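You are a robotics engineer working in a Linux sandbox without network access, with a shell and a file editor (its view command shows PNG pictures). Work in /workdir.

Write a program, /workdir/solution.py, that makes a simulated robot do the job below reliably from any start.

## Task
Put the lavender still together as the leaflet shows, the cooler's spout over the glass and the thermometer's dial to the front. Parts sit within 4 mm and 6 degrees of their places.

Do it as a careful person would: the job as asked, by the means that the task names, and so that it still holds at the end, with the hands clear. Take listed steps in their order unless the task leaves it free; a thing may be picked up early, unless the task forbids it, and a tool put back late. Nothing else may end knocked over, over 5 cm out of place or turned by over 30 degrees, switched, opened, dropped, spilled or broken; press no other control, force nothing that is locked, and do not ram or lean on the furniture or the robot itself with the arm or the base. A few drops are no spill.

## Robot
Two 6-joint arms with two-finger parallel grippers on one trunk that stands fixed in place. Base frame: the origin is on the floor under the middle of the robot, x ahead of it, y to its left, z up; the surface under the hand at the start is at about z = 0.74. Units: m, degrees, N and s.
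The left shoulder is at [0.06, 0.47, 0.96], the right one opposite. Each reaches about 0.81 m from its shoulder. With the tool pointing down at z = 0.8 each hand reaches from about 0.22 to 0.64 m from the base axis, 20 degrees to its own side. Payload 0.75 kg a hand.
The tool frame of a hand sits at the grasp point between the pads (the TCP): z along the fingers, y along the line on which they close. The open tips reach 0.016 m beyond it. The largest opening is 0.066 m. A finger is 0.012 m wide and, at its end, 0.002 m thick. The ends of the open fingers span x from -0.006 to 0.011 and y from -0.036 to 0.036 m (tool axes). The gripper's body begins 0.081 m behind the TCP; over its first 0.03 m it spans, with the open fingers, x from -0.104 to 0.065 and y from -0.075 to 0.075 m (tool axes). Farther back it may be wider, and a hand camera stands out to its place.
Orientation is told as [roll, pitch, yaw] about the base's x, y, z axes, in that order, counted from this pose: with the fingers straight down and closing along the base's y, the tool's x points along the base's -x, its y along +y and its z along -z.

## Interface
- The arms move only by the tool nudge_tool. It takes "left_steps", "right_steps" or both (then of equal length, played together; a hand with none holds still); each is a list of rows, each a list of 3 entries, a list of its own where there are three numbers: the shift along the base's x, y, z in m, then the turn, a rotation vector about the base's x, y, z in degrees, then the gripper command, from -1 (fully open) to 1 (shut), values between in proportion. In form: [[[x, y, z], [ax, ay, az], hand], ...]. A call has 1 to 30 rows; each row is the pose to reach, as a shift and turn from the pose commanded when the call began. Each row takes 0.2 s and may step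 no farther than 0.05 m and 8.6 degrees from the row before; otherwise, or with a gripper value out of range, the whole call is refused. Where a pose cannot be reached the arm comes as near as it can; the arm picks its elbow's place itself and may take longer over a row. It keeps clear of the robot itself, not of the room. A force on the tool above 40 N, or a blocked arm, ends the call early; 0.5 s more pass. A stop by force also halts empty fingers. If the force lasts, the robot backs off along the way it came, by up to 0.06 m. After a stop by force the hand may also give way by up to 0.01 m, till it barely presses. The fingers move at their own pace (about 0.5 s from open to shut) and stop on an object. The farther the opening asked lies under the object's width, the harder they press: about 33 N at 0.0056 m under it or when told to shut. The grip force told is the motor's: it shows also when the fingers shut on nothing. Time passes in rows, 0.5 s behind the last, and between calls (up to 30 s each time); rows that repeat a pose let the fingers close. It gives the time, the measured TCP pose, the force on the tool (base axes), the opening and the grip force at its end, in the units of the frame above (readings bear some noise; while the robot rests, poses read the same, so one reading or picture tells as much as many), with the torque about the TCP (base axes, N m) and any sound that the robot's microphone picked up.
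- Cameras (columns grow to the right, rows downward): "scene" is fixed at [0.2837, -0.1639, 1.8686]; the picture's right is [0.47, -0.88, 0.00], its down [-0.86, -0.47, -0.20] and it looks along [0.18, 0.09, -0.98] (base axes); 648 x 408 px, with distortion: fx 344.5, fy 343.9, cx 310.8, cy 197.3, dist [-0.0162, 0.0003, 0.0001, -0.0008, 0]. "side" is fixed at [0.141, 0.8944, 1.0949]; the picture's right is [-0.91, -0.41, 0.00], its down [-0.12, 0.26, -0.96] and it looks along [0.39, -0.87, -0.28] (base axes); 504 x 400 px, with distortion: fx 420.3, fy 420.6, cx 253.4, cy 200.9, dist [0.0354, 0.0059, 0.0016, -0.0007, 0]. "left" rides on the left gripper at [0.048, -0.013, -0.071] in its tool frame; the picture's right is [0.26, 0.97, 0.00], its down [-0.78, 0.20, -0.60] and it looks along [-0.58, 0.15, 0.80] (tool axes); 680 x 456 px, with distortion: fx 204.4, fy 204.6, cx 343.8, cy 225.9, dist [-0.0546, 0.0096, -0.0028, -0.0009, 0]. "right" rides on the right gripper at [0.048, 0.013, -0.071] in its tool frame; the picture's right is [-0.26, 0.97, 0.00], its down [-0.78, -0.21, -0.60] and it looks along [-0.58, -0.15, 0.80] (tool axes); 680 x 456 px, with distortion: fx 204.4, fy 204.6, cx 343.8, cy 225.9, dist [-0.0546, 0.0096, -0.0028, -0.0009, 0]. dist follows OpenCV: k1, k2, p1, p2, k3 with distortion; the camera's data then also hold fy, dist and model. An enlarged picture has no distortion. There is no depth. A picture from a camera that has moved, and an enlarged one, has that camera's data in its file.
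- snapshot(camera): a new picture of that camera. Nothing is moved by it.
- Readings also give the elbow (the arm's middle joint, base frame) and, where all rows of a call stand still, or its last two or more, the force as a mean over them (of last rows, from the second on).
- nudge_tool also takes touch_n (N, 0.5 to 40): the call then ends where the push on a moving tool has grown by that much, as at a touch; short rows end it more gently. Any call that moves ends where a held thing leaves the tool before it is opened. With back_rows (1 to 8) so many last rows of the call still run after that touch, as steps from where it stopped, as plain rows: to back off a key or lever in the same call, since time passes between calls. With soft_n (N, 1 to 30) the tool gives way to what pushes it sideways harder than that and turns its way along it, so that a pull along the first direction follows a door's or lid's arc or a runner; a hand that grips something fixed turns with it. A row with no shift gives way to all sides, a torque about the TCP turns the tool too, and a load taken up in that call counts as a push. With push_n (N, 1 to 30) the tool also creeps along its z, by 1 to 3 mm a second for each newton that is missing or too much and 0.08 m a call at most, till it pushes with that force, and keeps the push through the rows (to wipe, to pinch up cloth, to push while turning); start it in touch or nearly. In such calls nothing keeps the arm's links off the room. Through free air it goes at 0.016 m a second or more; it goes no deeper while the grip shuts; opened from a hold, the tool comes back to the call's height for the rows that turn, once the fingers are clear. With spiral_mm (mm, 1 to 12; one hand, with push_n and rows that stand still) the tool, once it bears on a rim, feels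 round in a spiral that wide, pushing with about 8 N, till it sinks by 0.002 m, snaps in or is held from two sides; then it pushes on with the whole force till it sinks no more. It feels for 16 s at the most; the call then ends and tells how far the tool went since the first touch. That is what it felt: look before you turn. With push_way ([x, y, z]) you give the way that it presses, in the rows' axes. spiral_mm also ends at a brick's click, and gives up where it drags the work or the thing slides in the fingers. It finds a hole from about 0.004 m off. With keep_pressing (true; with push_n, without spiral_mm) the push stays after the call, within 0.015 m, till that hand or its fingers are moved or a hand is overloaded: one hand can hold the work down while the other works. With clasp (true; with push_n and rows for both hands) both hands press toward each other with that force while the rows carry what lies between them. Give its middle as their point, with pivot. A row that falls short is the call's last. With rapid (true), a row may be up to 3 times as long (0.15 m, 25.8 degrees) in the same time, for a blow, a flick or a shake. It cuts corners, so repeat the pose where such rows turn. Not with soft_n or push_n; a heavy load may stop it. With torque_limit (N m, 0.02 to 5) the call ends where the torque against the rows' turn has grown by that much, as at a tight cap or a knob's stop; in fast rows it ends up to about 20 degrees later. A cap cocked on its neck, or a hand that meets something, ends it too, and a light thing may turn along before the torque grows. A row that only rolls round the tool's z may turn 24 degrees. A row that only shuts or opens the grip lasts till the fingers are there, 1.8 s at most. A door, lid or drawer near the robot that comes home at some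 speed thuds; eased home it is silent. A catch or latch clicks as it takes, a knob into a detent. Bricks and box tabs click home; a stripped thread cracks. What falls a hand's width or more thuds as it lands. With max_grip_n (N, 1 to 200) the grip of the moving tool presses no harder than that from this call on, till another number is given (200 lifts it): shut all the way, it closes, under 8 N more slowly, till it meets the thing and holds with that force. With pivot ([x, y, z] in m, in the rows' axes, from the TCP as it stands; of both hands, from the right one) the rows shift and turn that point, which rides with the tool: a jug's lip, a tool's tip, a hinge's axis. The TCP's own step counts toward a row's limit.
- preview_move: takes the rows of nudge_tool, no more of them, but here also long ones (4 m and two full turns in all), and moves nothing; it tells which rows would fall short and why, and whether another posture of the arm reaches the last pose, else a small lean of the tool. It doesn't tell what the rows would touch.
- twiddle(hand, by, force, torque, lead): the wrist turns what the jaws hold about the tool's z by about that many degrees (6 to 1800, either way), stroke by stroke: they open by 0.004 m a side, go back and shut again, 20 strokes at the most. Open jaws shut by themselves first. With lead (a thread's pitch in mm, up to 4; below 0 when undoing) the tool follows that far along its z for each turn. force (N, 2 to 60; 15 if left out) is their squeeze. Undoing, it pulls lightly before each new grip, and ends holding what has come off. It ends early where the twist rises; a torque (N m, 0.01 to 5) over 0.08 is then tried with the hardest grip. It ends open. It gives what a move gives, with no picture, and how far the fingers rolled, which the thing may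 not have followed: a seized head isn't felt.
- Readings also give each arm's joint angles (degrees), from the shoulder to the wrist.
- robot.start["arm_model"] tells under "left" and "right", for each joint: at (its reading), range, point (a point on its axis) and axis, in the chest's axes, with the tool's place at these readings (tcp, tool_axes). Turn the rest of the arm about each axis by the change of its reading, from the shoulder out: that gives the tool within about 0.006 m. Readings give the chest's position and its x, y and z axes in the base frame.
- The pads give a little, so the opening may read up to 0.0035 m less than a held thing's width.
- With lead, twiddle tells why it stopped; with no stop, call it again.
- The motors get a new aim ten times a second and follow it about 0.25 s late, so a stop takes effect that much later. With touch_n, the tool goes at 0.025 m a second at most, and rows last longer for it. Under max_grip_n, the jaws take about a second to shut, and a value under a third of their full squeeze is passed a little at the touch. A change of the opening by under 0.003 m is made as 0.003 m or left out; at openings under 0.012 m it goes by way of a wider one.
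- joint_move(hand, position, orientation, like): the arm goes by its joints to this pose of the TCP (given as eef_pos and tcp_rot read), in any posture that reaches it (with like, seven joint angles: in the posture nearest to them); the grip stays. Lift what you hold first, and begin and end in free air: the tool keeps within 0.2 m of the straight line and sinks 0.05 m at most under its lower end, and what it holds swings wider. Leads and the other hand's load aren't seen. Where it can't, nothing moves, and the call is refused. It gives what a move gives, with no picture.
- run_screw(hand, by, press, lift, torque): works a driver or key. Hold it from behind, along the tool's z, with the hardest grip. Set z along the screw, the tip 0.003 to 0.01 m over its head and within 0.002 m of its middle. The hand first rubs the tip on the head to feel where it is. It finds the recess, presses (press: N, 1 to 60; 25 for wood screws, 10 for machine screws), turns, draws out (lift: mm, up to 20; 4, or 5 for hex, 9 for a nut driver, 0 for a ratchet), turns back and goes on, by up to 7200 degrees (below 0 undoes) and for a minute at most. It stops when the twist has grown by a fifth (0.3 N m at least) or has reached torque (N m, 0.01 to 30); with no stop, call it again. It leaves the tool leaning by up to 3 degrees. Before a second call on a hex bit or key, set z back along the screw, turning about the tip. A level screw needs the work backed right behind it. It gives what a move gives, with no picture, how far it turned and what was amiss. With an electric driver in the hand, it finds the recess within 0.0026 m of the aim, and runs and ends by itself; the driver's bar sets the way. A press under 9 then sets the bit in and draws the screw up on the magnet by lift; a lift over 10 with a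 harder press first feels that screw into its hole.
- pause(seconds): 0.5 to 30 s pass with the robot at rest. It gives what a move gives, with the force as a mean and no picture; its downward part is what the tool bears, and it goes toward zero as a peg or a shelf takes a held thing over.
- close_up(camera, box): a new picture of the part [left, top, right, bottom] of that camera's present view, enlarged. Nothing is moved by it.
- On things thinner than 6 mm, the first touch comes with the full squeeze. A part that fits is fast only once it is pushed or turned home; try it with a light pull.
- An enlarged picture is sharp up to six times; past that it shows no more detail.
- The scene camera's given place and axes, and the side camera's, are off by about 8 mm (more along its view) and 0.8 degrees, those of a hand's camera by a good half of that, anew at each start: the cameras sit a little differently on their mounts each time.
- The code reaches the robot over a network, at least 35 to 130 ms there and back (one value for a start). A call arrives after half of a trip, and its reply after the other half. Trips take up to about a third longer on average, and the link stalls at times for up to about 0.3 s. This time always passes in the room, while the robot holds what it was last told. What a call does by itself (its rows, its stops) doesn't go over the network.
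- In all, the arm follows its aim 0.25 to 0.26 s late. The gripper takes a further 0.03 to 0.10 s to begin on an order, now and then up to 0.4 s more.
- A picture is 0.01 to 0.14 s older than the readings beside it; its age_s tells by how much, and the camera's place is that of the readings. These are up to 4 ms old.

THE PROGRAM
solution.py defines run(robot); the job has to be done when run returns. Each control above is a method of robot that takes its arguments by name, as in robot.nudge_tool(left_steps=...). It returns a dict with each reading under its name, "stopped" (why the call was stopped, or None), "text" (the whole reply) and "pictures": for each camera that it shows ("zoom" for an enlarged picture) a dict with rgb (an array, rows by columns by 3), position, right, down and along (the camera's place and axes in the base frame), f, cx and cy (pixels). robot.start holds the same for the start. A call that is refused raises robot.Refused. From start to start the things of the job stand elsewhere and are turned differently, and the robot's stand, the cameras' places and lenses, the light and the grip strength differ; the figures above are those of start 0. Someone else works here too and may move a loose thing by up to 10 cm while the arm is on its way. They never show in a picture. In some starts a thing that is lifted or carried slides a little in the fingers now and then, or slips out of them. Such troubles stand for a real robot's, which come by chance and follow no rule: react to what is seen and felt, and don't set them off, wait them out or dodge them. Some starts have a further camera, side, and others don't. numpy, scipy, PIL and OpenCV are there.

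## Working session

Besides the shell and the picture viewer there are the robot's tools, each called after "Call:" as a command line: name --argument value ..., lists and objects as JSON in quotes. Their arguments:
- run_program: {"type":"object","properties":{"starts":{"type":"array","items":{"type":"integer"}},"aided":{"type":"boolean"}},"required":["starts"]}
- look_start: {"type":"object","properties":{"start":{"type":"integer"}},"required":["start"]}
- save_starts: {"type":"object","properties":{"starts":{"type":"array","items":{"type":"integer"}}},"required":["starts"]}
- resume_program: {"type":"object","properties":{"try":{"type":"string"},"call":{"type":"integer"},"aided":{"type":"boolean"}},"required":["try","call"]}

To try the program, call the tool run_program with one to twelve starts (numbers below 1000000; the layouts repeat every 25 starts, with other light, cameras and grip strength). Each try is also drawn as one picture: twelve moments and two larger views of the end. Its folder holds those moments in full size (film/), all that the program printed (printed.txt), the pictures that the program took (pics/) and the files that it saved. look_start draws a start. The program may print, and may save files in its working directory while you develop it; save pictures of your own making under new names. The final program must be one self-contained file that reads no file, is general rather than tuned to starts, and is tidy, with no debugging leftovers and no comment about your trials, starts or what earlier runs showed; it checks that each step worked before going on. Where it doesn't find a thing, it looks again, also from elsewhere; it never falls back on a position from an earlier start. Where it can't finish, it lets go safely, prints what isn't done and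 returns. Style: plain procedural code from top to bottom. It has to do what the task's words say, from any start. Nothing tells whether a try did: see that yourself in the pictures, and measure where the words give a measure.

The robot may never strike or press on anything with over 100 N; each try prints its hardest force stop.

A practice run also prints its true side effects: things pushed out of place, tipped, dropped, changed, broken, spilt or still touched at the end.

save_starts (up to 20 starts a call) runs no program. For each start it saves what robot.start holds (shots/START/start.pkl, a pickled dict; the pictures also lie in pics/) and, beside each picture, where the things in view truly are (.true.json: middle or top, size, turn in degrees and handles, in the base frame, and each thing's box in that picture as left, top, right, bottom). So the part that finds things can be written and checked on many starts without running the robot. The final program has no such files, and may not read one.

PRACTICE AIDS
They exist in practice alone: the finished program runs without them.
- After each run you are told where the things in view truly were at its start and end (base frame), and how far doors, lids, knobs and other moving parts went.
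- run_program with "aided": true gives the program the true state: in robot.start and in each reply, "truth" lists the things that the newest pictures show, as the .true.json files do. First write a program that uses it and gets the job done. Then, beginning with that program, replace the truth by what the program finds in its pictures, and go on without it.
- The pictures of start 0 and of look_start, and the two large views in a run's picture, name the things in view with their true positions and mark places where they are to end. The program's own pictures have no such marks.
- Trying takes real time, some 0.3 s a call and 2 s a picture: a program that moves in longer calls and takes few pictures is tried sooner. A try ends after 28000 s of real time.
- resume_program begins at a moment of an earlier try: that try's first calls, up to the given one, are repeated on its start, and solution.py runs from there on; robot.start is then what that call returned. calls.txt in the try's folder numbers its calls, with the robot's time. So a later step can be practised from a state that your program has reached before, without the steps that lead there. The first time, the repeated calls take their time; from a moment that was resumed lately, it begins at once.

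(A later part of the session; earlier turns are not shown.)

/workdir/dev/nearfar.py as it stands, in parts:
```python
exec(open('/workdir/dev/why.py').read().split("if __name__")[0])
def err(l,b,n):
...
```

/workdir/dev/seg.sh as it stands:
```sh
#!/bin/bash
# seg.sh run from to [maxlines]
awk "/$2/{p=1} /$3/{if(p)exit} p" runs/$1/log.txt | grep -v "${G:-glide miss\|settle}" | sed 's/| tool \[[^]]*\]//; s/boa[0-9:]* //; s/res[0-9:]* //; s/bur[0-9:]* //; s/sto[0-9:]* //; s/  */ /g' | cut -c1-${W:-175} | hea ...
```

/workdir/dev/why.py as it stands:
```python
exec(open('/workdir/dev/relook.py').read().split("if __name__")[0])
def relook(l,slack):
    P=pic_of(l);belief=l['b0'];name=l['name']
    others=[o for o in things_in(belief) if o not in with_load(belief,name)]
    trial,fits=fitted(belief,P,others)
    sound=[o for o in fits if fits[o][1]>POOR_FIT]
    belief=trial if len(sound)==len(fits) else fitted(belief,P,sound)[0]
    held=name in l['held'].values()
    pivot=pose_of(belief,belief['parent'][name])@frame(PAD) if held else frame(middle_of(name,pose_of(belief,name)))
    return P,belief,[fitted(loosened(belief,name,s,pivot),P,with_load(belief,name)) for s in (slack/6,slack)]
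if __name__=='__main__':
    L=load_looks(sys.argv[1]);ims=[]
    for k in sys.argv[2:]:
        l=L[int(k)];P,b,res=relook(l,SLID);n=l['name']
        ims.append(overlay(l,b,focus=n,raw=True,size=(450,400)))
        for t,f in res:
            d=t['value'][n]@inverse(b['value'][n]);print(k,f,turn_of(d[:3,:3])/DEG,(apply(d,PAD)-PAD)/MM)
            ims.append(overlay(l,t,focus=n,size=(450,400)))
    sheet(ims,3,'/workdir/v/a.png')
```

```bash
cd /workdir; sed -i 's/\.split("if __name__")\[0\]/.split("\\nif __name__")[0]/' dev/why.py dev/nearfar.py; head -1 dev/why.py dev/nearfar.py; (python3 dev/nearfar.py 020_start{26,27,28,29,31,32} > v/nf1.txt 2>&1 &) ; timeout 570 python3 dev/nearfar.py 020_start{34,35,37,38,43,47} > v/nf2.txt 2>&1; cat v/nf1.txt v/nf2.txt
```

```text
==> dev/why.py <==
exec(open('/workdir/dev/relook.py').read().split("\nif __name__")[0])

==> dev/nearfar.py <==
exec(open('/workdir/dev/why.py').read().split("\nif __name__")[0])
26 216 sieve d 2.9 q 0.37 0.40     n [71, 67] tilt 1.0 1.6 true 1 [-3.6 -2.4  0.1] [-2.6 -4.7 -1. ] prev [-3.8 -0.6  0.6]
26 253 dial d 3.9 q 0.62 0.63     n [38, 42] tilt 0.3 3.9 true 0 [-4.3 -1.1  0.6] [-6.3 -1.6 -0.4] prev [-5.5 -1.1  0.5]
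26 254 dial d 3.1 q 0.62 0.50     n [39, 52] tilt 0.2 2.7 true 0 [-5.  -1.7  0.7] [-6.4 -2.7 -0.5] prev [-4.3 -1.   0.6]
26 256 dial d 2.9 q 0.61 0.56     n [40, 49] tilt 0.4 2.2 true 1 [-5.1 -1.7  0.2] [-6.4 -2.7 -1.1] prev [-5.  -1.7  0.7]
27 115 coil d 16.1 q 0.53 0.60 FAR n [45, 54] tilt 0.9 9.5 true 0 [-4.  -1.4  2.8] [-6.5  6.3  3.1] prev [-4.2 -0.7  1.8]
27 119 coil d 5.0 q 0.59 0.58     n [50, 55] tilt 1.0 3.3 true 9 [-7.7  6.4  1.5] [-7.9  8.9  1.2] prev [-8.   8.1  1.3]
27 120 coil d 3.9 q 0.64 0.64     n [49, 53] tilt 0.5 1.8 true 9 [-7.2  5.8  1.6] [-8.5  7.2  1.4] prev [-7.7  6.4  1.5]
27 121 coil d 5.6 q 0.74 0.77     n [40, 40] tilt 0.9 4.1 true 7 [-7.4  5.3  1.6] [-6.8  7.8  2. ] prev [-7.2  5.8  1.6]
27 122 coil d 5.2 q 0.75 0.77     n [40, 40] tilt 1.1 3.9 true 8 [-7.7  6.3  1.5] [-7.   8.7  1.5] prev [-7.4  5.3  1.6]
27 123 coil d 5.0 q 0.61 0.55     n [50, 54] tilt 0.8 3.1 true 8 [-7.3  4.4  1.3] [-6.8  6.9  1. ] prev [-7.7  6.3  1.5]
27 125 coil d 2.9 q 0.75 0.75     n [40, 40] tilt 0.9 2.6 true 6 [-7.   5.1  1.6] [-6.8  6.3  2.1] prev [-6.8  4.   1.1]
27 126 coil d 10.1 q 0.70 0.75 FAR n [40, 40] tilt 1.2 6.0 true 9 [-6.9  5.9  1.1] [-6.2 10.8  1.3] prev [-7.   5.1  1.6]
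27 127 coil d 16.3 q 0.57 0.68 FAR n [56, 48] tilt 5.4 4.4 true 8 [-6.6 10.2  1.3] [-5.2  2.   3.2] prev [-6.2 10.8  1.3]
27 128 coil d 14.9 q 0.59 0.62     n [48, 56] tilt 0.8 7.0 true 4 [-4.9  0.5  3.5] [-6.9  8.   1.6] prev [-5.2  2.   3.2]
27 129 coil d 17.8 q 0.62 0.70 FAR n [42, 40] tilt 0.4 9.2 true 3 [-4.3  0.6  3.5] [-6.3  9.5  2. ] prev [-4.9  0.5  3.5]
27 130 coil d 3.7 q 0.75 0.77     n [40, 41] tilt 1.1 1.7 true 8 [-6.7  6.2  1.7] [-6.6  4.4  2.3] prev [-6.3  9.5  2. ]
27 131 coil d 6.4 q 0.67 0.72 FAR n [55, 52] tilt 1.4 4.6 true 8 [-6.8  4.   2.1] [-5.1  1.4  2.9] prev [-6.7  6.2  1.7]
27 133 coil d 6.3 q 0.70 0.78 FAR n [40, 40] tilt 0.6 2.8 true 4 [-5.8  1.   3.5] [-6.3  4.1  2.9] prev [-4.4  1.2  4. ]
27 134 coil d 6.9 q 0.71 0.76 FAR n [38, 38] tilt 1.0 4.0 true 7 [-5.4  4.7  1.9] [-5.2  8.   2.1] prev [-6.3  4.1  2.9]
27 135 coil d 18.2 q 0.36 0.70 FAR n [79, 74] tilt 0.5 10.2 true 11 [-6.4  8.6  0.6] [-5.3 -0.2  2. ] prev [-5.2  8.   2.1]
27 345 dial d 2.9 q 0.60 0.57     n [48, 56] tilt 0.1 4.2 true 0 [-2.8  2.5  0.3] [-3.3  1.7 -2. ] prev [-2.7  2.1  0.6]
28 108 coil d 5.5 q 0.68 0.64     n [124, 129] tilt 0.3 1.4 true 0 [ 1.5 -0.1  1. ] [ 4.5  2.7 -1.2] prev [ 2.8 -0.3  0.8]
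28 109 coil d 3.4 q 0.68 0.66     n [123, 121] tilt 0.6 0.9 true 0 [0.9 0.1 1.3] [ 3.2  1.9 -0.3] prev [ 1.5 -0.1  1. ]
28 110 coil d 19.7 q 0.57 0.56     n [36, 36] tilt 1.4 8.4 true 0 [0.9 0.5 1.1] [7.7 8.9 0.6] prev [0.9 0.1 1.3]
28 111 coil d 5.3 q 0.49 0.49     n [38, 37] tilt 0.3 1.3 true 1 [1.8 1.7 0.4] [ 5.1  4.4 -0.2] prev [0.9 0.5 1.1]
28 120 coil d 3.3 q 0.65 0.58     n [138, 149] tilt 0.9 1.5 true 0 [ 3.1  2.2 -0.2] [ 4.6  3.1 -0.9] prev [ 5.   4.3 -0.3]
28 123 coil d 13.5 q 0.59 0.60     n [39, 32] tilt 1.3 3.8 true 0 [0.3 1.1 0.5] [ 8.   5.5 -0.9] prev [1.1 0.7 1. ]
28 124 coil d 12.8 q 0.57 0.60     n [38, 36] tilt 1.2 7.1 true 3 [0.7 0.6 0.4] [ 6.9  4.5 -0.3] prev [0.3 1.1 0.5]
28 127 coil d 27.2 q 0.59 0.65 FAR n [38, 33] tilt 1.6 11.6 true 0 [0.6 0.6 0.3] [13.1  9.3 -1.8] prev [1.2 0.8 1.4]
28 135 coil d 6.0 q 0.74 0.64     n [174, 158] tilt 0.2 2.8 true 1 [1.3 1.9 0.8] [ 5.   3.3 -0.4] prev [0.9 2.4 0.8]
28 137 coil d 11.6 q 0.55 0.56     n [35, 36] tilt 0.6 4.2 true 0 [1.3 2.5 1.1] [ 7.6  5.8 -0.1] prev [1.6 2.1 1.7]
28 138 coil d 5.8 q 0.50 0.40     n [37, 28] tilt 1.3 4.9 true 0 [1.4 1.9 0.7] [ 4.   3.4 -0. ] prev [1.3 2.5 1.1]
28 187 pipe d 2.7 q 0.85 0.86     n [113, 115] tilt 2.5 3.8 true 6 [ 0.8  3.7 -0.1] [ 2.5  4.  -0. ] prev [ 1.1  3.1 -0.3]
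28 189 pipe d 3.0 q 0.86 0.85     n [115, 115] tilt 0.3 2.1 true 4 [ 1.1  3.7 -0.1] [ 2.8  3.9 -0.1] prev [0.6 3.1 0.2]
28 191 pipe d 3.2 q 0.85 0.85     n [112, 112] tilt 2.1 3.7 true 6 [0.2 2.6 0.1] [2.2 3.  0.2] prev [-0.4  2.7 -0.5]
28 192 pipe d 2.6 q 0.85 0.86     n [112, 114] tilt 0.2 1.7 true 4 [ 0.4  3.2 -0.6] [ 1.9  3.6 -0.5] prev [0.2 2.7 0.1]
28 197 pipe d 3.3 q 0.83 0.82     n [115, 117] tilt 0.5 1.9 true 5 [-0.1  3.   0.5] [1.2 2.7 0.3] prev [ 0.1  3.8 -0.1]
28 199 pipe d 2.5 q 0.86 0.85     n [111, 115] tilt 1.9 3.6 true 6 [ 0.5  3.6 -0. ] [2.  3.7 0.1] prev [ 0.1  3.  -0.7]
28 218 dial d 4.1 q 0.71 0.66     n [35, 50] tilt 0.4 3.5 true 0 [3.5 1.4 0.5] [ 3.3 -0.5 -1.9] prev [4.7 1.6 0.4]
29 45 glass d 24.4 q 0.17 0.83 FAR n [171, 144] tilt 1.6 3.7 true 4 [ 6.   0.4 24.1] [ 4.8 -2.1 -0.1] prev [ 3.  -2.1 -0.8]
29 108 coil d 5.4 q 0.66 0.64     n [143, 154] tilt 0.4 1.6 true 0 [ 0.4 -4.2  1.3] [ 3.2 -1.4 -0.3] prev [ 0.5 -5.8  0.7]
29 109 coil d 5.5 q 0.66 0.64     n [137, 145] tilt 0.2 1.9 true 0 [ 0.9 -4.8  1.1] [ 3.7 -2.1 -0.7] prev [ 0.4 -4.2  1.3]
29 110 coil d 12.3 q 0.50 0.54     n [41, 34] tilt 1.1 2.9 true 0 [ 0.3 -4.9  0.6] [ 6.   1.7 -0.8] prev [ 0.9 -4.8  1.1]
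29 111 coil d 23.1 q 0.49 0.40     n [40, 32] tilt 0.6 8.0 true 1 [-0.1 -3.8  1.1] [10.   7.7 -0.9] prev [ 0.4 -4.9  0.6]
29 162 rest d 12.1 q 0.11 0.81 FAR n [216, 187] tilt 1.1 2.6 true 3 [ 3.5 -5.2  9.3] [ 3.1 -3.9  0.1] prev [ 2.9 -4.1 -0.5]
29 171 dial d 5.8 q 0.63 0.56     n [45, 53] tilt 2.6 8.3 true 0 [ 1.5 -4.   1. ] [ 2.5 -2.9 -0.6] prev [ 2.5 -3.   0.1]
29 172 dial d 2.8 q 0.55 0.64 FAR n [52, 44] tilt 0.8 2.0 true 3 [ 1.5 -4.2  0.6] [ 1.1 -2.9  2.1] prev [ 1.4 -4.   0.9]
29 178 dial d 4.1 q 0.54 0.50     n [47, 52] tilt 0.6 4.6 true 2 [ 1.6 -4.7 -0.1] [ 1.3 -6.3 -1.5] prev [ 2.  -5.   0.6]
31 134 coil d 30.5 q 0.56 0.62 FAR n [37, 45] tilt 0.8 16.4 true 0 [2.1 8.2 1.4] [ 2.1 23.7  0.8] prev [3.4 6.6 0.8]
31 135 coil d 27.9 q 0.66 0.74 FAR n [49, 78] tilt 1.4 15.7 true 16 [ 2.7 22.1 -2.5] [2.3 8.7 2.4] prev [ 2.1 23.7  0.8]
31 136 coil d 25.7 q 0.55 0.70 FAR n [40, 36] tilt 1.2 12.3 true 2 [ 1.4 10.4  2.4] [ 1.6 23.8 -0. ] prev [2.3 8.7 2.4]
31 137 coil d 11.0 q 0.82 0.81     n [37, 37] tilt 2.0 4.9 true 9 [ 2.5 18.8  0.3] [ 2.4 13.4  0.7] prev [ 1.8 25.8  1.1]
31 138 coil d 6.4 q 0.67 0.77 FAR n [52, 43] tilt 1.4 4.9 true 7 [ 2.1 15.8  1.2] [ 4.1 13.5  2. ] prev [ 2.5 18.8  0.3]
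31 140 coil d 4.1 q 0.79 0.79     n [32, 37] tilt 0.2 2.5 true 5 [ 4.3 13.4  1.6] [ 3.1 14.8  2.3] prev [ 4.4 12.8  1.8]
31 141 coil d 4.5 q 0.79 0.80     n [34, 33] tilt 1.2 3.6 true 7 [ 6.  14.6  0.9] [ 7.1 16.6  0.7] prev [ 4.3 13.4  1.6]
31 144 coil d 6.7 q 0.72 0.77 FAR n [36, 37] tilt 0.8 3.4 true 4 [ 4.8 10.6  2.9] [ 1.5 10.3  2.8] prev [ 6.2 13.6  1. ]
31 145 coil d 5.0 q 0.76 0.77     n [38, 38] tilt 0.5 3.0 true 1 [1.1 9.8 2. ] [ 1.7 11.9  2.9] prev [ 1.5 10.3  2.8]
31 148 coil d 6.4 q 0.78 0.81     n [38, 38] tilt 0.1 3.7 true 0 [1.5 9.6 1.9] [ 3.1 12.1  2.5] prev [ 2. 10.  2.]
31 210 dial d 2.5 q 0.61 0.62     n [47, 49] tilt 0.7 3.7 true 1 [0.3 9.8 1. ] [-0.1  9.   0.6] prev [1.2 9.1 0.7]
31 216 dial d 2.8 q 0.55 0.54     n [47, 51] tilt 0.6 3.3 true 1 [-0.1  9.8 -0.4] [-0.9  8.6 -0.7] prev [-0.3  9.3  0.5]
34 45 glass d 18.5 q 0.15 0.80 FAR n [193, 160] tilt 2.3 0.2 true 0 [ 4.2  0.1 17.8] [ 7.2  1.7 -0.1] prev [ 5.6  1.5 -0.6]
34 114 coil d 6.4 q 0.59 0.56     n [45, 47] tilt 0.2 3.8 true 0 [4.3 2.2 2.2] [2.9 4.6 3.1] prev [5.1 0.3 0.8]
34 115 coil d 28.4 q 0.60 0.63     n [44, 49] tilt 0.2 15.3 true 1 [4.5 1.9 2.8] [-1.1 15.4  1. ] prev [4.3 2.2 2.2]
34 116 coil d 19.8 q 0.55 0.56     n [43, 41] tilt 0.4 10.4 true 1 [5.5 2.5 3.2] [ 4.7 12.5  2.6] prev [4.5 1.9 2.8]
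34 117 coil d 15.6 q 0.55 0.57     n [44, 42] tilt 0.9 9.2 true 0 [5.5 2.  2.6] [4.6 9.9 1.9] prev [5.5 2.5 3.2]
34 126 coil d 22.0 q 0.62 0.64     n [46, 44] tilt 0.6 12.1 true 1 [5.  4.  0.8] [14.4 10.6 -0. ] prev [3.8 2.9 0.9]
34 127 coil d 9.3 q 0.51 0.50     n [46, 38] tilt 0.8 2.6 true 1 [4.5 4.3 0.4] [11.1  7.2 -1.3] prev [5.2 4.3 0.9]
34 144 sieve d 3.2 q 0.57 0.65 FAR n [126, 124] tilt 3.0 6.4 true 3 [ 5.5  2.6 -0.4] [4.5 4.1 0.3] prev [ 4.7  2.8 -0.3]
34 187 dial d 4.0 q 0.48 0.51     n [34, 25] tilt 0.7 1.2 true 4 [5.5 4.4 3.2] [ 4.1  3.1 -0.2] prev [5.2 1.5 1.1]
34 194 dial d 2.7 q 0.55 0.59     n [20, 17] tilt 0.7 2.1 true 2 [ 3.2  2.  -0.7] [ 2.   1.4 -2.3] prev [ 3.9  0.5 -0.5]
34 217 rest d 2.7 q 0.84 0.86     n [95, 97] tilt 4.7 6.3 true 6 [6.3 0.7 1.5] [ 6.5  2.  -0.3] prev [5.9 1.6 0.2]
35 109 coil d 10.3 q 0.75 0.66     n [46, 52] tilt 0.2 5.4 true 1 [-2.5 -2.1  2.9] [-2.   3.   2.5] prev [-2.3 -2.5  2.2]
35 110 coil d 12.0 q 0.77 0.81 FAR n [41, 41] tilt 0.5 7.2 true 1 [-2.2 -1.7  2.2] [-1.1  4.1  2.4] prev [-2.5 -2.1  2.9]
35 111 coil d 5.3 q 0.79 0.78     n [41, 40] tilt 0.6 3.1 true 9 [-1.   4.9  1.8] [-0.   7.3  1.1] prev [-1.1  4.1  2.4]
35 114 coil d 3.8 q 0.81 0.82     n [41, 41] tilt 0.9 3.1 true 4 [-2.2  2.2  1.5] [-1.7  4.   1.7] prev [-1.3  4.7  1.5]
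35 115 coil d 4.3 q 0.75 0.79     n [41, 41] tilt 0.7 2.3 true 8 [-2.4  5.1  1.3] [-1.6  7.   0.9] prev [-2.2  2.2  1.5]
35 118 coil d 3.1 q 0.80 0.82     n [41, 40] tilt 0.5 2.1 true 4 [-2.2  1.8  1.8] [-1.   2.7  1.5] prev [-1.5  4.7  1. ]
35 119 coil d 3.2 q 0.80 0.79     n [40, 38] tilt 0.6 2.4 true 7 [-1.4  4.2  1.3] [-0.2  5.2  1.3] prev [-2.2  1.8  1.8]
35 120 coil d 3.5 q 0.69 0.68     n [52, 49] tilt 0.4 2.3 true 7 [-2.1  3.8  1.3] [-0.9  2.7  1.1] prev [-1.4  4.2  1.3]
35 122 coil d 2.7 q 0.80 0.79     n [40, 40] tilt 0.5 1.5 true 3 [-2.  -0.2  3.2] [-2.9 -1.   2.6] prev [-1.7  3.8  1.4]
35 168 pipe d 3.6 q 0.76 0.81 FAR n [148, 149] tilt 3.1 4.9 true 5 [-3.6 -0.2 -0.8] [-2.2 -0.3 -0.2] prev [-2.1  0.1 -0.3]
35 170 pipe d 3.2 q 0.74 0.76     n [133, 131] tilt 2.0 3.7 true 4 [-2.9  0.3 -0.4] [-1.7  0.2  0.2] prev [-2.4 -0.6 -0.8]
35 187 dial d 4.6 q 0.59 0.63     n [43, 38] tilt 0.0 3.9 true 0 [-2.5  0.4  0. ] [-4.6 -0.8 -1.8] prev [-3.  -0.3  0.3]
37 108 coil d 6.1 q 0.56 0.57     n [111, 111] tilt 0.3 1.8 true 0 [-1.3  8.1  0.9] [ 2.  11.4 -0.9] prev [0.7 9.2 0.9]
37 109 coil d 6.2 q 0.61 0.56     n [115, 100] tilt 0.0 2.0 true 0 [-0.9  8.8  1.4] [ 2.6 12.2 -0.6] prev [-1.3  8.1  0.9]
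37 110 coil d 24.0 q 0.53 0.52     n [37, 28] tilt 1.3 9.4 true 0 [-2.   8.6  0.5] [ 7.6 19.1 -1.5] prev [-0.9  8.8  1.4]
37 111 coil d 11.3 q 0.52 0.37     n [36, 28] tilt 1.4 1.6 true 1 [-2.5  9.1  0.7] [ 3.9 16.3 -1.6] prev [-2.   8.6  0.5]
37 153 pipe d 3.0 q 0.83 0.82     n [120, 116] tilt 0.3 0.9 true 0 [-1.3  8.8  0.4] [-0.4  9.4 -0.6] prev [-1.   8.6 -0.1]
37 171 dial d 3.2 q 0.60 0.58     n [41, 49] tilt 0.7 4.0 true 0 [-1.2  7.7  0.9] [-2.7  7.6  0.6] prev [0.2 7.9 0.7]
38 110 coil d 5.7 q 0.65 0.60     n [112, 115] tilt 0.5 1.5 true 0 [-6.9 -6.4  1.4] [-4.  -3.4 -0.9] prev [-7.1 -7.2  1.6]
38 111 coil d 13.7 q 0.54 0.52     n [40, 32] tilt 0.3 4.3 true 0 [-7.2 -6.8  0.4] [-1.9  1.2 -2.3] prev [-6.9 -6.4  1.4]
38 112 coil d 12.7 q 0.48 0.50     n [40, 30] tilt 1.9 1.5 true 1 [-6.  -4.8  0.1] [ 0.7  4.2 -3.8] prev [-7.2 -6.8  0.4]
38 119 coil d 5.9 q 0.68 0.58     n [151, 144] tilt 0.4 1.5 true 0 [-7.8 -6.   1. ] [-4.  -4.1 -1.2] prev [-7.9 -6.1  1.3]
38 121 coil d 11.1 q 0.55 0.62 FAR n [42, 39] tilt 0.5 3.2 true 1 [-8.3 -6.   1. ] [-2.  -1.8 -0.7] prev [-8.6 -6.1  1.5]
38 122 coil d 24.4 q 0.62 0.53     n [39, 30] tilt 0.5 11.4 true 5 [-1.3 -2.2 -1. ] [ 9.5  6.  -3.1] prev [-2.  -1.8 -0.7]
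38 123 coil d 10.3 q 0.33 0.70 FAR n [125, 145] tilt 0.8 4.4 true 5 [-3.  -2.6 -1.1] [-8.7 -6.   1.4] prev [-1.3 -2.2 -1. ]
38 125 coil d 23.5 q 0.53 0.53     n [41, 28] tilt 0.4 8.1 true 0 [-8.6 -6.2  0.9] [ 3.4  3.8 -2.3] prev [-9.  -6.   0.9]
38 126 coil d 12.6 q 0.58 0.62 FAR n [32, 32] tilt 1.1 9.0 true 4 [-0.6  0.6 -3. ] [ 4.   3.2 -2.5] prev [ 3.8  3.8 -1.6]
43 112 coil d 3.0 q 0.78 0.78     n [54, 54] tilt 0.7 1.8 true 0 [ 3.  -4.3  1.6] [ 3.  -5.8  2.2] prev [ 1.5 -3.1  1.8]
43 114 coil d 9.2 q 0.78 0.77     n [40, 40] tilt 0.5 4.7 true 1 [ 2.7 -3.6  2. ] [ 6.9 -3.5  3.6] prev [ 2.6 -3.4  2.1]
43 115 coil d 3.5 q 0.80 0.74     n [40, 40] tilt 0.5 1.7 true 0 [ 2.4 -2.9  1.4] [ 1.3 -4.2  1.7] prev [ 2.7 -3.6  2. ]
47 110 coil d 18.7 q 0.62 0.58     n [38, 46] tilt 0.5 10.7 true 1 [ 2.7 -2.3  2.7] [5.1 6.6 2.6] prev [ 1.4 -3.   0.4]
47 111 coil d 19.7 q 0.61 0.60     n [40, 49] tilt 0.4 10.8 true 1 [ 3.3 -2.5  2.7] [5.4 7.  2.4] prev [ 2.7 -2.3  2.7]
47 112 coil d 23.4 q 0.64 0.78 FAR n [39, 35] tilt 1.0 12.0 true 1 [ 3.5 -2.9  3.3] [5.4 8.5 3.6] prev [ 3.3 -2.5  2.7]
47 113 coil d 5.1 q 0.76 0.77     n [37, 36] tilt 0.8 2.1 true 7 [4.9 5.8 1.5] [4.9 3.3 2.1] prev [5.8 8.5 3.4]
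47 114 coil d 5.3 q 0.65 0.67     n [52, 50] tilt 0.8 3.5 true 6 [3.7 3.5 2.2] [5.  1.1 3.1] prev [4.8 5.7 1.7]
47 117 coil d 4.9 q 0.77 0.79     n [36, 34] tilt 1.2 3.8 true 7 [4.6 4.9 2.7] [6.1 6.8 2.5] prev [3.7 2.5 2.5]
47 119 coil d 2.5 q 0.69 0.69     n [43, 42] tilt 0.6 2.1 true 7 [4.4 3.3 1.5] [5.5 2.9 1.1] prev [4.1 3.7 2.6]
47 120 coil d 3.8 q 0.74 0.76     n [36, 36] tilt 0.1 2.2 true 7 [4.  3.8 2.3] [3.7 5.5 2.5] prev [4.4 3.3 1.5]
47 121 coil d 5.3 q 0.74 0.76     n [37, 36] tilt 0.3 3.2 true 7 [4.  5.3 1.5] [5.2 7.6 1.4] prev [4.  3.8 2.3]
47 122 coil d 3.5 q 0.60 0.61     n [48, 48] tilt 0.6 1.3 true 7 [4.1 4.5 1.9] [3.8 6.2 1.4] prev [4.  5.3 1.5]
47 124 coil d 6.1 q 0.69 0.76 FAR n [37, 36] tilt 0.3 3.6 true 6 [3.9 3.3 2.3] [4.6 6.2 2.4] prev [4.5 3.7 1.9]
47 125 coil d 4.1 q 0.78 0.80     n [36, 36] tilt 0.9 3.0 true 9 [4.8 7.1 1.8] [4.2 8.9 1.9] prev [4.6 6.2 2.4]
47 128 coil d 3.5 q 0.80 0.79     n [37, 35] tilt 0.7 2.7 true 5 [3.2 5.  1.9] [4.  6.4 1.9] prev [3.6 6.1 1.4]
47 129 coil d 2.9 q 0.77 0.77     n [36, 36] tilt 1.3 2.6 true 7 [3.2 6.4 1.9] [4.5 6.8 2.2] prev [3.2 5.  1.9]
47 130 coil d 12.9 q 0.46 0.75 FAR n [72, 79] tilt 0.7 7.9 true 8 [0.5 5.5 1.8] [ 2.2 -0.5  2.6] prev [3.2 6.4 1.9]
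```

```bash
cd /workdir; dev/seg.sh 020_start28 "take pipe" "take rest" 70; for s in 26 27 28 29 31 32 34 35 37 38 43 47; do echo -n "== $s "; awk '/\] put /{n=$4} /lower False/{c[n]++} /\] take /{t[$4]++} END{for(k in c) printf "%s:%d ",k,c[k]; printf " | retakes "; for(k in t) if(t[k]>1) printf "%s:%d ",k,t[k]; print ""}' runs/020_start$s/log.txt; done
```

```text
[416 1146s] take pipe
 plan right 4.2 az40 t80 r-80 -> az10 t80 r-79 dome [536. 87.7 913.9]
 opening 66.0 -> 66.0 force 0.1
 look179 right pot11:65 buc59:42 col15:32 coi14:77 sie5:1 dom27:82 pip97:88 
 pipe at [ 735.1 -218.7 0.5] tilt 0.3 yaw 31 | est-true [ 7.5 4.2 -0.6] foot 16 tilt 0 yaw 30.0
 look180 right pot17:62 buc59:25 col18:37 coi14:72 sie4:0 dom28:81 pip111:88 
 pipe at [ 735.4 -218.2 0.5] tilt 0.3 yaw 31 | est-true [ 7.6 4.4 -0.6] foot 16 tilt 0 yaw 30.0
 look181 right pot23:58 buc45:30 col25:46 coi11:0 sie5:0 dom29:84 pip143:86 
 pipe at [ 735.4 -218.3 0.5] tilt 0.3 yaw 31 | est-true [ 7.4 4.2 -0.6] foot 16 tilt 0 yaw 30.0
 opening 0.0 -> 11.1 force 28.9
 look182 right col1:89 coi5:0 dom29:83 dia12:31 pip127:85 inhand [ 0.3 -1.9 -0.5] [0.6 0.7 1.4]
 pipe at [ 735.7 -215.7 37.2] tilt 1.6 yaw 30 | est-true [ 5.8 3.1 -0.1] foot 47 tilt 2 yaw 29.0
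[431 1170s] put pipe
 look183 right pot47:85 col62:66 dom46:81 pip116:86 inhand [-0.3 -0.3 -0.5] [ 0.5 -2.2 -0.7]
 pipe at [535.5 86.1 210.2] tilt 0.8 yaw 2 | est-true [ 0.7 3.7 -0.1] foot 225 tilt 4 yaw 2.0
 look184 right pot51:84 col61:70 dom43:80 pip115:87 inhand [-0.2 -0. -0.2] [ 0.3 -0.6 -0.1]
 pipe at [535.8 87. 204.9] tilt 0.4 yaw 1 | est-true [ 1. 3.8 -0.2] foot 219 tilt 4 yaw 0.0
 look185 right pot70:74 col66:70 dom32:82 pip117:87 inhand [-0. 0. 0.] [ 0. -0. -0.]
 pipe at [536. 87.1 187.7] tilt 0.1 yaw -0 | est-true [ 1.7 3.2 -0.1] foot 202 tilt 4 yaw 0.0
 look186 right pot82:79 col62:74 dom28:75 pip116:86 inhand [ 0.6 -0. -0.6] [ 0.3 0.4 -1.6]
 pipe at [535. 82.9 175.5] tilt 3.2 yaw 1 | est-true [ 1.1 3.1 -0.3] foot 190 tilt 6 yaw -1.0
 lower False
 look187 right pot48:82 col62:65 dom46:80 pip113:86 inhand [-0.9 0.1 0. ] [0.2 0.4 0.7]
 pipe at [536. 85.9 208.1] tilt 2.5 yaw 0 | est-true [ 0.8 3.7 -0.1] foot 223 tilt 6 yaw -1.0
 look188 right pot55:83 col63:67 dom41:82 pip115:86 inhand [ 0.1 -0. -0. ] [ 0.2 -0.1 0.1]
 pipe at [535.3 88. 201.1] tilt 0.2 yaw 0 | est-true [0.6 3.1 0.2] foot 215 tilt 4 yaw -1.0
 look189 right pot63:79 col60:73 dom36:81 pip115:87 inhand [-0. 0. 0.] [ 0.3 0.2 -0. ]
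 pipe at [536.5 88.8 191. ] tilt 0.3 yaw -0 | est-true [ 1.1 3.7 -0.1] foot 204 tilt 4 yaw -1.0
 look190 right pot83:79 col60:70 dom32:74 pip112:86 inhand [ 0.6 -0. -0.5] [-0. 0.3 -1.4]
 pipe at [534. 83.3 177. ] tilt 2.6 yaw 1 | est-true [-0.4 2.7 -0.5] foot 192 tilt 6 yaw -1.0
 lower False
 look191 right pot52:84 col59:68 dom48:79 pip112:87 inhand [-0.9 0.1 0. ] [0.3 0.4 0.6]
 pipe at [534.4 85.1 207.5] tilt 2.1 yaw 0 | est-true [0.2 2.7 0.1] foot 223 tilt 6 yaw -1.0
 look192 right pot52:85 col61:67 dom42:82 pip111:87 inhand [ 0.1 -0. 0. ] [ 0.3 -0.1 0.1]
 pipe at [537.9 87.2 202.4] tilt 0.2 yaw -0 | est-true [ 0.4 3.2 -0.6] foot 217 tilt 4 yaw -1.0
 look193 right pot70:78 col63:67 dom34:79 pip113:87 inhand [-0. -0. 0.] [0.1 0. 0. ]
 pipe at [537.4 87.6 188.2] tilt 0.1 yaw -0 | est-true [1.1 3.5 0.1] foot 202 tilt 4 yaw -1.0
 look194 right pot83:76 col62:72 dom31:66 pip116:84 inhand [ 0.7 -0. -0.6] [-0. 0.2 -1.8]
 pipe at [534.9 83.4 176.2] tilt 3.2 yaw 1 | est-true [-0.5 2.5 0.4] foot 191 tilt 7 yaw 0.0
 lower False
 look195 right pot53:78 col60:65 dom45:82 pip115:84 inhand [-1.1 0.1 0.2] [0.1 0.4 0.9]
 pipe at [535.2 86. 205.8] tilt 2.3 yaw 0 | est-true [-0.3 2.5 0.5] foot 221 tilt 6 yaw 0.0
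 look196 right pot54:85 col59:70 dom48:80 pip118:84 inhand [-0.1 -0. 0. ] [-0. 0. 0.1]
 pipe at [534.6 91.3 204.5] tilt 0.4 yaw 0 | est-true [ 0.1 3.8 -0.1] foot 217 tilt 5 yaw -1.0
 look197 right pot71:76 col62:70 dom34:78 pip117:83 inhand [ 0.1 -0. 0.2] [0.3 0.1 0.1]
 pipe at [535.5 89.6 189.1] tilt 0.5 yaw -0 | est-true [-0.1 2.9 0.4] foot 201 tilt 5 yaw -1.0
 look198 right pot74:74 col61:70 dom36:71 pip111:87 inhand [-0. -0.1 -0.1] [-0.1 0.3 -0.3]
 pipe at [535.3 88.8 182. ] tilt 1.5 yaw 0 | est-true [ 0.1 3. -0.7] foot 198 tilt 6 yaw -1.0
 lower False
 look199 right pot51:84 col62:70 dom53:82 pip111:87 inhand [-0.4 -0. -0. ] [0. 0.3 0.2]
 pipe at [535.8 89.7 213.1] tilt 1.4 yaw -0 | est-true [ 0. 3.6 -0. ] foot 229 tilt 6 yaw -1.0
 look200 right pot60:81 col61:71 dom41:80 pip113:87 inhand [ 0.1 -0. -0.2] [ 0.9 -0. 0.1]
 pipe at [536.3 86.9 201.1] tilt 0.8 yaw -0 | est-true [1. 3.9 0.1] foot 215 tilt 5 yaw -1.0
 look201 right pot82:76 col57:69 dom35:74 pip113:86 inhand [ 0.1 -0. -0. ] [0.5 0. 0.1]
 pipe at [535.3 86.6 187.1] tilt 0.4 yaw -0 | est-true [0.6 3.7 0.2] foot 202 tilt 4 yaw -1.0
 look202 right pot94:77 col59:73 dom31:74 pip118:85 inhand [ 0.2 0. -0.2] [0.3 0.8 0. ]
 pipe at [535.4 87.6 174.8] tilt 0.6 yaw -0 | est-true [1.9 2.8 0.1] foot 190 tilt 2 yaw -1.0
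 lower True
 opening 32.0 -> 32.5 force 0.0
 look203 right pot105:76 col35:74 dom14:81 pip98:87 
 pipe at [535.9 87.5 174.1] tilt 0.3 yaw 0 | est-true [4. 2.9 0.5] foot 190 tilt 0 yaw 0.0
 seated pipe True [ 0.2 -0.3 1.2]
[491 1305s] take_stock
== 26 pedestal:1 coil:5  | retakes sieve:2 rest:2 burner:2 coil:4 
== 27 pot:1 coil:25  | retakes sieve:2 rest:2 coil:6 
== 28 pipe:4 dome:1 coil:1  | retakes sieve:2 rest:2 coil:3 
== 29  | retakes sieve:2 rest:2 
== 31 stove:3 coil:3  | retakes sieve:2 rest:2 
== 32 pipe:2 stove:1 dome:3 coil:1  | retakes sieve:2 rest:2 
== 34  | retakes sieve:2 rest:3 pot:2 coil:2 
== 35 coil:4  | retakes sieve:2 rest:2 
== 37  | retakes sieve:2 rest:2 
== 38 coil:1  | retakes sieve:2 coil:2 
== 43  | retakes sieve:2 rest:2 
== 47 coil:38  | retakes sieve:2 rest:2 coil:9 
```

```bash
cd /workdir; dev/seg.sh 020_start37 "take sieve" "take dome" 70; dev/seg.sh 020_start32 "put dome" "take pipe" 50;  dev/seg.sh 020_start31 "put stove" "take pedestal" 50
```

```text
[265 782s] take sieve
 plan right 0.6 az149 t29 r0 -> az140 t29 r0 None [310. -20. 740.]
 look114 right sie67:68 
 sieve at [ 362. -460.9 -0. ] tilt 0.0 yaw 0 | est-true [ 5. 8.1 -0.2] foot 0 tilt 0 yaw -7.0
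 look115 right sie77:67 
 sieve at [ 361.9 -460.9 -0. ] tilt 0.0 yaw 0 | est-true [ 4.9 8.1 -0.2] foot 0 tilt 0 yaw -7.0
 look116 right sie86:63 
 sieve at [ 362.2 -461.3 -0. ] tilt 0.0 yaw 0 | est-true [ 5.2 7.7 -0.2] foot 0 tilt 0 yaw -7.0
 opening 0.0 -> 8.7 force 32.5
 look117 right sie70:60 inhand [-0.3 -0.4 -1.6] [-0.1 1.6 -0.1]
 sieve at [ 359.7 -460.9 33. ] tilt 2.2 yaw -0 | est-true [ 4.7 7.6 -0.2] foot 32 tilt 2 yaw -8.0
[275 807s] put sieve
 look118 right ped1:0 sie69:62 inhand [ 0.1 0.1 -0.1] [-0. -0.1 -0. ]
 sieve at [309.9 -20.3 40.6] tilt 0.1 yaw -10 | est-true [-1.1 7.8 -0.6] foot 40 tilt 1 yaw -17.0
 look119 right ped1:0 sie70:62 inhand [ 0. 0. -0.] [ 0. -0. 0.]
 sieve at [310.3 -19.6 35.7] tilt 0.1 yaw -10 | est-true [-0.7 7.4 -0.5] foot 35 tilt 1 yaw -18.0
 look120 right ped1:0 sie69:66 inhand [0. 0. 0.] [ 0.2 -0.1 0.1]
 sieve at [308.5 -21.3 7.1] tilt 0.4 yaw -10 | est-true [-1.4 7.9 -1.1] foot 7 tilt 1 yaw -18.0
 look121 right sie68:68 inhand [ 0.1 -0. 0. ] [-0. -0.2 -0. ]
 sieve at [310.2 -18.3 0.7] tilt 0.3 yaw -10 | est-true [-0.9 7.6 -0.5] foot 0 tilt 2 yaw -18.0
 lower True
 opening 32.0 -> 31.6 force 0.0
 look122 right gla23:55 buc1:0 sie72:70 
 sieve at [310.6 -18.1 -0.2] tilt 0.4 yaw -10 | est-true [-1.2 8.1 -0.5] foot 0 tilt 0 yaw -18.0
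 seated sieve False [-218.6 -108.9 -155.3]
[286 838s] take_stock
 seated sieve False [-218.6 -108.9 -155.3]
[287 840s] take sieve
 plan left 1.6 az-90 t30 r0 -> az-49 t30 r0 column [527.9 93.3 895.1]
 opening 66.0 -> 65.7 force 0.0
 look124 left gla85:53 ped26:58 buc118:74 coi19:79 sie111:58 
 sieve at [310.9 -18.3 -0.5] tilt 0.3 yaw -10 | est-true [-1.1 7.8 -0.7] foot 0 tilt 0 yaw -18.0
 look125 left gla87:51 ped31:57 buc86:73 coi3:87 sie121:59 
 sieve at [311.4 -18.8 -0.5] tilt 0.3 yaw -10 | est-true [-0.7 7.4 -0.7] foot 0 tilt 0 yaw -18.0
 look126 left gla29:19 ped31:52 buc69:74 sie142:60 
 sieve at [311.3 -18.9 -0.5] tilt 0.6 yaw -10 | est-true [-0.8 7.4 -0.7] foot 0 tilt 0 yaw -18.0
 opening 0.0 -> 10.3 force 33.5
 look127 left gla91:52 ped33:57 buc145:70 coi11:85 sie129:60 inhand [-0.2 0.4 -0.8] [ 0.1 -1.1 -0.1]
 sieve at [310.5 -19.5 33.3] tilt 1.5 yaw -10 | est-true [-0.4 7.3 0.1] foot 33 tilt 1 yaw -18.0
[299 869s] put sieve
 look128 left gla64:42 ped15:24 pot66:70 buc115:65 col61:50 coi17:71 dom71:71 pip32:79 dia18:78 sie128:65 inhand [ 0.3 -0.1 -0.5] [-0. -0.7 -0. ]
 sieve at [527.7 94.6 215.8] tilt 0.5 yaw 31 | est-true [-2.5 10.8 0.6] foot 214 tilt 2 yaw 23.0
 look129 right pot99:79 buc57:64 col114:84 coi17:75 dom61:70 sie99:63 inhand [-0.3 0. 0.2] [-0. 1.3 0. ]
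 sieve at [527.3 95.2 215.9] tilt 0.8 yaw 31 | est-true [-2.4 10.9 -0.3] foot 215 tilt 2 yaw 23.0
 look130 left gla69:43 ped13:32 pot62:74 buc112:62 col63:54 coi16:71 dom79:72 pip38:74 dia17:79 sie131:66 inhand [ 0.3 -0. -0.2] [-0. -1.2 0. ]
 sieve at [528.8 91.1 212.1] tilt 1.6 yaw 31 | est-true [-1.8 10.7 0.8] foot 211 tilt 0 yaw 23.0
 look131 right pot100:78 buc55:66 col114:83 coi18:72 dom59:71 sie100:68 inhand [-0.2 0. 0.4] [ 0. 1.3 -0. ]
 sieve at [528.4 91.6 211.8] tilt 0.4 yaw 31 | est-true [-1.8 9.8 0.6] foot 211 tilt 0 yaw 23.0
 look132 left gla70:46 ped15:36 pot71:72 buc115:65 col65:59 coi17:68 dom80:73 pip25:77 dia18:83 sie132:70 inhand [ 0.3 -0.1 -0.3] [-0.2 -1.3 0.1]
 sieve at [528.8 92.5 200.2] tilt 1.5 yaw 31 | est-true [-1.9 10. -0. ] foot 199 tilt 1 yaw 23.0
 look133 right pot104:79 buc79:70 col95:83 coi22:70 dom59:73 sie101:60 inhand [-0.3 0.1 0.3] [ 0.1 1.3 -0.1]
 sieve at [528.2 93.1 200.1] tilt 0.3 yaw 31 | est-true [-1.9 10.1 -0.1] foot 200 tilt 1 yaw 23.0
 look134 left gla82:51 ped14:38 pot102:74 buc110:68 col109:74 coi8:23 dom82:67 dia16:81 sie67:45 inhand [-0.3 -0.1 0.7] [-0.1 1.6 0. ]
 sieve at [528.4 92.7 155.6] tilt 1.2 yaw 31 | est-true [-1.3 10.1 -0.6] foot 155 tilt 1 yaw 23.0
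 lower True
 opening 32.0 -> 31.5 force 0.0
 look135 left gla68:45 ped13:25 pot72:65 buc109:64 col101:65 coi13:59 dom76:73 pip1:76 dia17:79 sie73:50 
 sieve at [528.2 92.4 154.9] tilt 1.2 yaw 31 | est-true [-1.4 9.9 -0.3] foot 155 tilt 0 yaw 23.0
 look136 right pot124:77 buc92:72 col113:80 coi21:65 dom60:68 sie37:57 
 sieve at [528.1 92.7 155.3] tilt 1.0 yaw 31 | est-true [-1.7 10.2 0.1] foot 155 tilt 0 yaw 23.0
 seated sieve True [-0.2 0. 0.1]
[320 920s] take_stock
 seated dome False [ 185.1 80.6 -188.3]
[373 1022s] put dome
 look154 left ped8:29 pot11:70 buc109:61 coi19:65 sie4:23 pip49:75 dom151:67 inhand [-0.1 0. -0.4] [ 0.2 0.3 -0.1]
 dome at [530.4 85.6 234.9] tilt 0.2 yaw 10 | est-true [-0.5 0.5 0.7] foot 234 tilt 1 yaw 3.0
 look155 left ped12:25 pot11:75 buc119:57 coi19:61 sie4:19 pip52:79 dom149:66 inhand [ 0.1 0.1 -0. ] [ 0.1 -0.1 -0.1]
 dome at [530.2 83.7 225.8] tilt 0.2 yaw 10 | est-true [-1. 0.7 0.6] foot 224 tilt 1 yaw 3.0
 look156 left gla26:49 ped15:31 pot22:59 buc133:63 col6:14 coi20:71 pip49:78 dom146:62 inhand [-0.1 0. 0.1] [-0. 0.1 0. ]
 dome at [529.6 83.3 198.8] tilt 0.1 yaw 11 | est-true [-0.5 0.3 0.6] foot 197 tilt 1 yaw 4.0
 look157 left gla15:52 ped16:24 pot21:68 buc129:64 col9:19 coi21:63 pip47:80 dom148:59 inhand [0. 0. 0.1] [ 0.1 -0.1 -0.1]
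 dome at [532.6 81.1 195.8] tilt 1.5 yaw 10 | est-true [-1.3 0.7 0.6] foot 193 tilt 3 yaw 3.0
 lower False
 look158 left ped5:19 pot8:64 buc83:61 col4:65 coi19:57 sie4:21 pip50:79 dom147:66 inhand [ 0.2 -0. -0.4] [-0. -0.2 -0. ]
 dome at [531.5 82.2 240.6] tilt 1.6 yaw 11 | est-true [-1.4 0.9 0.5] foot 238 tilt 2 yaw 4.0
 look159 left ped9:21 pot12:72 buc114:58 coi20:61 sie5:19 pip50:76 dom146:66 inhand [-0. 0. -0.1] [ 0. -0. -0.]
 dome at [529.3 84.6 231.7] tilt 0.2 yaw 10 | est-true [-0.9 0.6 0.6] foot 230 tilt 1 yaw 4.0
 look160 left gla25:43 ped16:31 pot19:57 buc134:62 col5:22 coi21:71 pip48:78 dom145:65 inhand [-0.1 -0. 0.2] [-0. 0.1 0. ]
 dome at [531.3 84.4 199.5] tilt 0.4 yaw 10 | est-true [-1. 0.3 0.4] foot 198 tilt 1 yaw 3.0
 look161 left gla23:55 ped16:23 pot22:60 buc134:63 col7:15 coi21:63 pip47:78 dom145:62 inhand [-0.2 0. 0.2] [ 0. -0.2 -0. ]
 dome at [532.7 81.6 195.3] tilt 1.5 yaw 10 | est-true [-1.2 1.2 0.1] foot 192 tilt 3 yaw 3.0
 lower False
 look162 left ped7:22 pot7:75 buc95:58 col5:57 coi19:61 sie3:4 pip50:76 dom148:65 inhand [ 0.3 0. -0.3] [ 0. -0.3 -0. ]
 dome at [532.4 82.8 239.2] tilt 1.7 yaw 10 | est-true [-0.8 0.4 0.1] foot 237 tilt 3 yaw 3.0
 look163 left ped11:21 pot11:75 buc117:58 coi19:58 sie3:29 pip50:76 dom147:67 inhand [-0. 0. -0.] [ 0. 0. -0.]
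 dome at [530.6 84. 232. ] tilt 0.1 yaw 10 | est-true [-1.5 1. -0.1] foot 231 tilt 1 yaw 4.0
 look164 left gla28:49 ped15:37 pot20:57 buc139:63 col9:12 coi21:66 sie1:7 pip50:79 dom145:68 inhand [-0.2 0. 0.3] [-0.1 0.2 0.1]
 dome at [532.6 84.3 199.2] tilt 0.3 yaw 10 | est-true [-0.6 0. 0. ] foot 198 tilt 1 yaw 3.0
 look165 left gla24:43 ped13:31 pot22:54 buc145:64 col7:16 coi21:69 pip48:80 dom147:66 inhand [0. 0. 0.] [0. 0.3 0. ]
 dome at [532.3 83.9 195.5] tilt 1.2 yaw 10 | est-true [-0.5 0.2 0.4] foot 193 tilt 2 yaw 3.0
 lower False
 look166 left ped5:10 pot8:54 buc87:60 col4:65 coi20:58 sie3:29 pip51:75 dom151:65 inhand [ 0.2 -0. -0.3] [ 0. -0.2 -0. ]
 dome at [533.6 83.3 241.3] tilt 1.6 yaw 10 | est-true [-0.5 0.8 0.1] foot 239 tilt 3 yaw 3.0
 look167 left ped7:24 pot13:77 buc114:61 coi19:61 sie3:7 pip50:74 dom148:68 inhand [ 0.1 -0. -0. ] [-0. -0.1 0. ]
 dome at [530.1 85.5 233.1] tilt 0.6 yaw 11 | est-true [-1.3 0.7 -0.1] foot 232 tilt 1 yaw 4.0
 look168 left gla28:47 ped13:28 pot20:60 buc140:61 col7:14 coi21:69 pip48:76 dom145:67 inhand [-0.1 -0. 0.2] [-0. 0.1 0. ]
 dome at [530.3 85.6 202.3] tilt 0.3 yaw 10 | est-true [-0.9 0.7 0.2] foot 201 tilt 1 yaw 4.0
 look169 left gla31:46 ped15:31 pot24:68 buc144:62 col5:28 coi21:67 pip47:82 dia1:21 dom146:66 inhand [ 0.1 0. -0.1] [0. 0.7 0. ]
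 dome at [529.7 84.8 188.6] tilt 0.1 yaw 11 | est-true [-1.4 0.8 0.5] foot 188 tilt 1 yaw 4.0
 lower True
 opening 42.0 -> 41.7 force 0.0
 look170 left ped9:27 pot1:50 buc127:56 coi20:59 pip51:74 dia18:81 dom124:70 
 dome at [530. 84.6 188.3] tilt 0.5 yaw 11 | est-true [-0.7 -0.3 0.2] foot 188 tilt 0 yaw 4.0
 seated dome True [-0.4 0.5 0.3]
[427 1142s] take_stock
 seated pipe False [ 139. -265. -173.3]
[140 410s] put stove
 look69 left pot98:83 col81:62 dom21:85 pip7:81 dia43:65 inhand [ 0. -0. 0.] [-0.2 -0. 0.1]
 stove at [529.7 92.5 76. ] tilt 0.6 yaw 0 | est-true [-0. 6.4 -0.1] foot 75 tilt 1 yaw 0.0
 look70 left pot96:84 col80:62 dom21:85 pip6:70 dia43:65 inhand [-0. -0. -0.] [-0. -0. 0.]
 stove at [529.8 92.5 76.1] tilt 0.6 yaw -0 | est-true [ 0.1 6.4 -0. ] foot 75 tilt 1 yaw 0.0
 look71 left pot94:84 col93:71 dom15:82 dia58:74 inhand [ 0. 0. -0.] [-0.1 0.1 0. ]
 stove at [530.7 92.1 23.1] tilt 0.2 yaw 0 | est-true [0.8 6. 0. ] foot 22 tilt 0 yaw 0.0
 look72 left pot84:81 col98:72 dom11:63 dia63:67 inhand [ 0.1 0. -0.7] [ 1.9 -1.3 -0.2]
 stove at [531.3 90.8 18.7] tilt 2.3 yaw -0 | est-true [0.7 6.7 0.6] foot 15 tilt 3 yaw -1.0
 lower False
 look73 left pot98:84 col80:65 dom24:84 pip3:81 dia41:67 inhand [0. 0. 0.9] [-1.4 -0.1 0.1]
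 stove at [531.9 92.9 69.9] tilt 1.3 yaw -0 | est-true [ 0.3 6.9 -0.2] foot 69 tilt 1 yaw 0.0
 look74 left pot98:83 col80:64 dom22:86 dia45:64 inhand [ 0. -0. -0.1] [-0.2 0. -0. ]
 stove at [529.6 92.5 76.1] tilt 0.7 yaw 1 | est-true [-0.2 6.2 0. ] foot 75 tilt 1 yaw 0.0
 look75 left pot103:83 col92:68 dom13:72 dia60:69 inhand [ 0. 0. -0.1] [-0.2 0.1 0. ]
 stove at [529.3 91.4 24. ] tilt 0.5 yaw 1 | est-true [ 0.4 6.1 -0.1] foot 23 tilt 1 yaw 0.0
 look76 left pot90:83 col96:72 dom12:62 dia63:70 inhand [ 0. -0. -0.2] [ 0.7 -0.4 0.1]
 stove at [531.2 90.7 19.6] tilt 1.0 yaw 0 | est-true [-0.1 6.1 0.5] foot 18 tilt 1 yaw 0.0
 lower False
 look77 left pot99:85 col78:64 dom21:80 pip1:0 dia44:66 inhand [-0.1 -0. 0.3] [-0.4 -0.1 -0.1]
 stove at [530.6 91.7 70.8] tilt 0.3 yaw 0 | est-true [0.4 6.8 0.7] foot 70 tilt 0 yaw 0.0
 look78 left pot101:85 col78:63 dom21:81 pip1:70 dia44:66 inhand [ 0. -0. -0.] [-0.1 -0. -0. ]
 stove at [530.6 91.7 70.8] tilt 0.3 yaw 0 | est-true [ 0.5 6.7 -0.3] foot 70 tilt 0 yaw 0.0
 look79 left pot107:82 col90:71 dom16:77 dia60:69 inhand [-0. -0. -0.] [-0.1 -0.1 0. ]
 stove at [531. 91.4 27.2] tilt 0.4 yaw 0 | est-true [-0. 6.2 0.1] foot 26 tilt 0 yaw 0.0
 look80 left pot88:84 col96:71 dom13:67 dia51:65 inhand [ 0.3 0. -0.7] [ 2.2 -0.3 0.3]
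 stove at [531.5 91.2 19.1] tilt 1.7 yaw -1 | est-true [ 0.4 6.1 -0.1] foot 16 tilt 2 yaw -1.0
 lower False
 look81 left pot98:84 col79:62 dom23:84 dia44:66 inhand [-0.3 0.1 1. ] [-1.8 -0.3 -0.3]
 stove at [532.2 91.3 70.5] tilt 0.6 yaw -0 | est-true [-0.1 6.2 0.4] foot 69 tilt 1 yaw 0.0
 look82 left pot101:84 col79:61 dom20:85 dia44:67 inhand [ 0.1 -0. -0.2] [-0.3 0. -0. ]
 stove at [528.9 94.6 75.9] tilt 0.5 yaw 1 | est-true [-0.1 6.4 -0.2] foot 75 tilt 1 yaw 0.0
 look83 left pot113:81 col92:68 dom13:69 dia60:72 inhand [ 0. -0. -0.2] [-0.3 0.1 0. ]
 stove at [529.4 92.7 26. ] tilt 0.6 yaw 0 | est-true [ 0.2 6.5 -0.1] foot 25 tilt 1 yaw 0.0
 look84 left pot95:84 col99:72 dom5:13 dia50:64 inhand [-0. 0. -0.1] [ 0.3 0.1 -0.1]
 stove at [530.2 91.8 16.7] tilt 0.4 yaw 1 | est-true [0.1 5.9 0.6] foot 16 tilt 0 yaw 0.0
 lower True
 opening 22.0 -> 21.4 force 0.0
 look85 left pot104:84 col82:64 dom11:75 
 stove at [529.7 92. 16.5] tilt 0.1 yaw 1 | est-true [-0.2 6. 0.4] foot 16 tilt 0 yaw 1.0
 seated stove True [-0.5 1.1 -0. ]
[196 557s] take_stock
 seated pedestal False [ 23.9 -220.8 -15.7]
```

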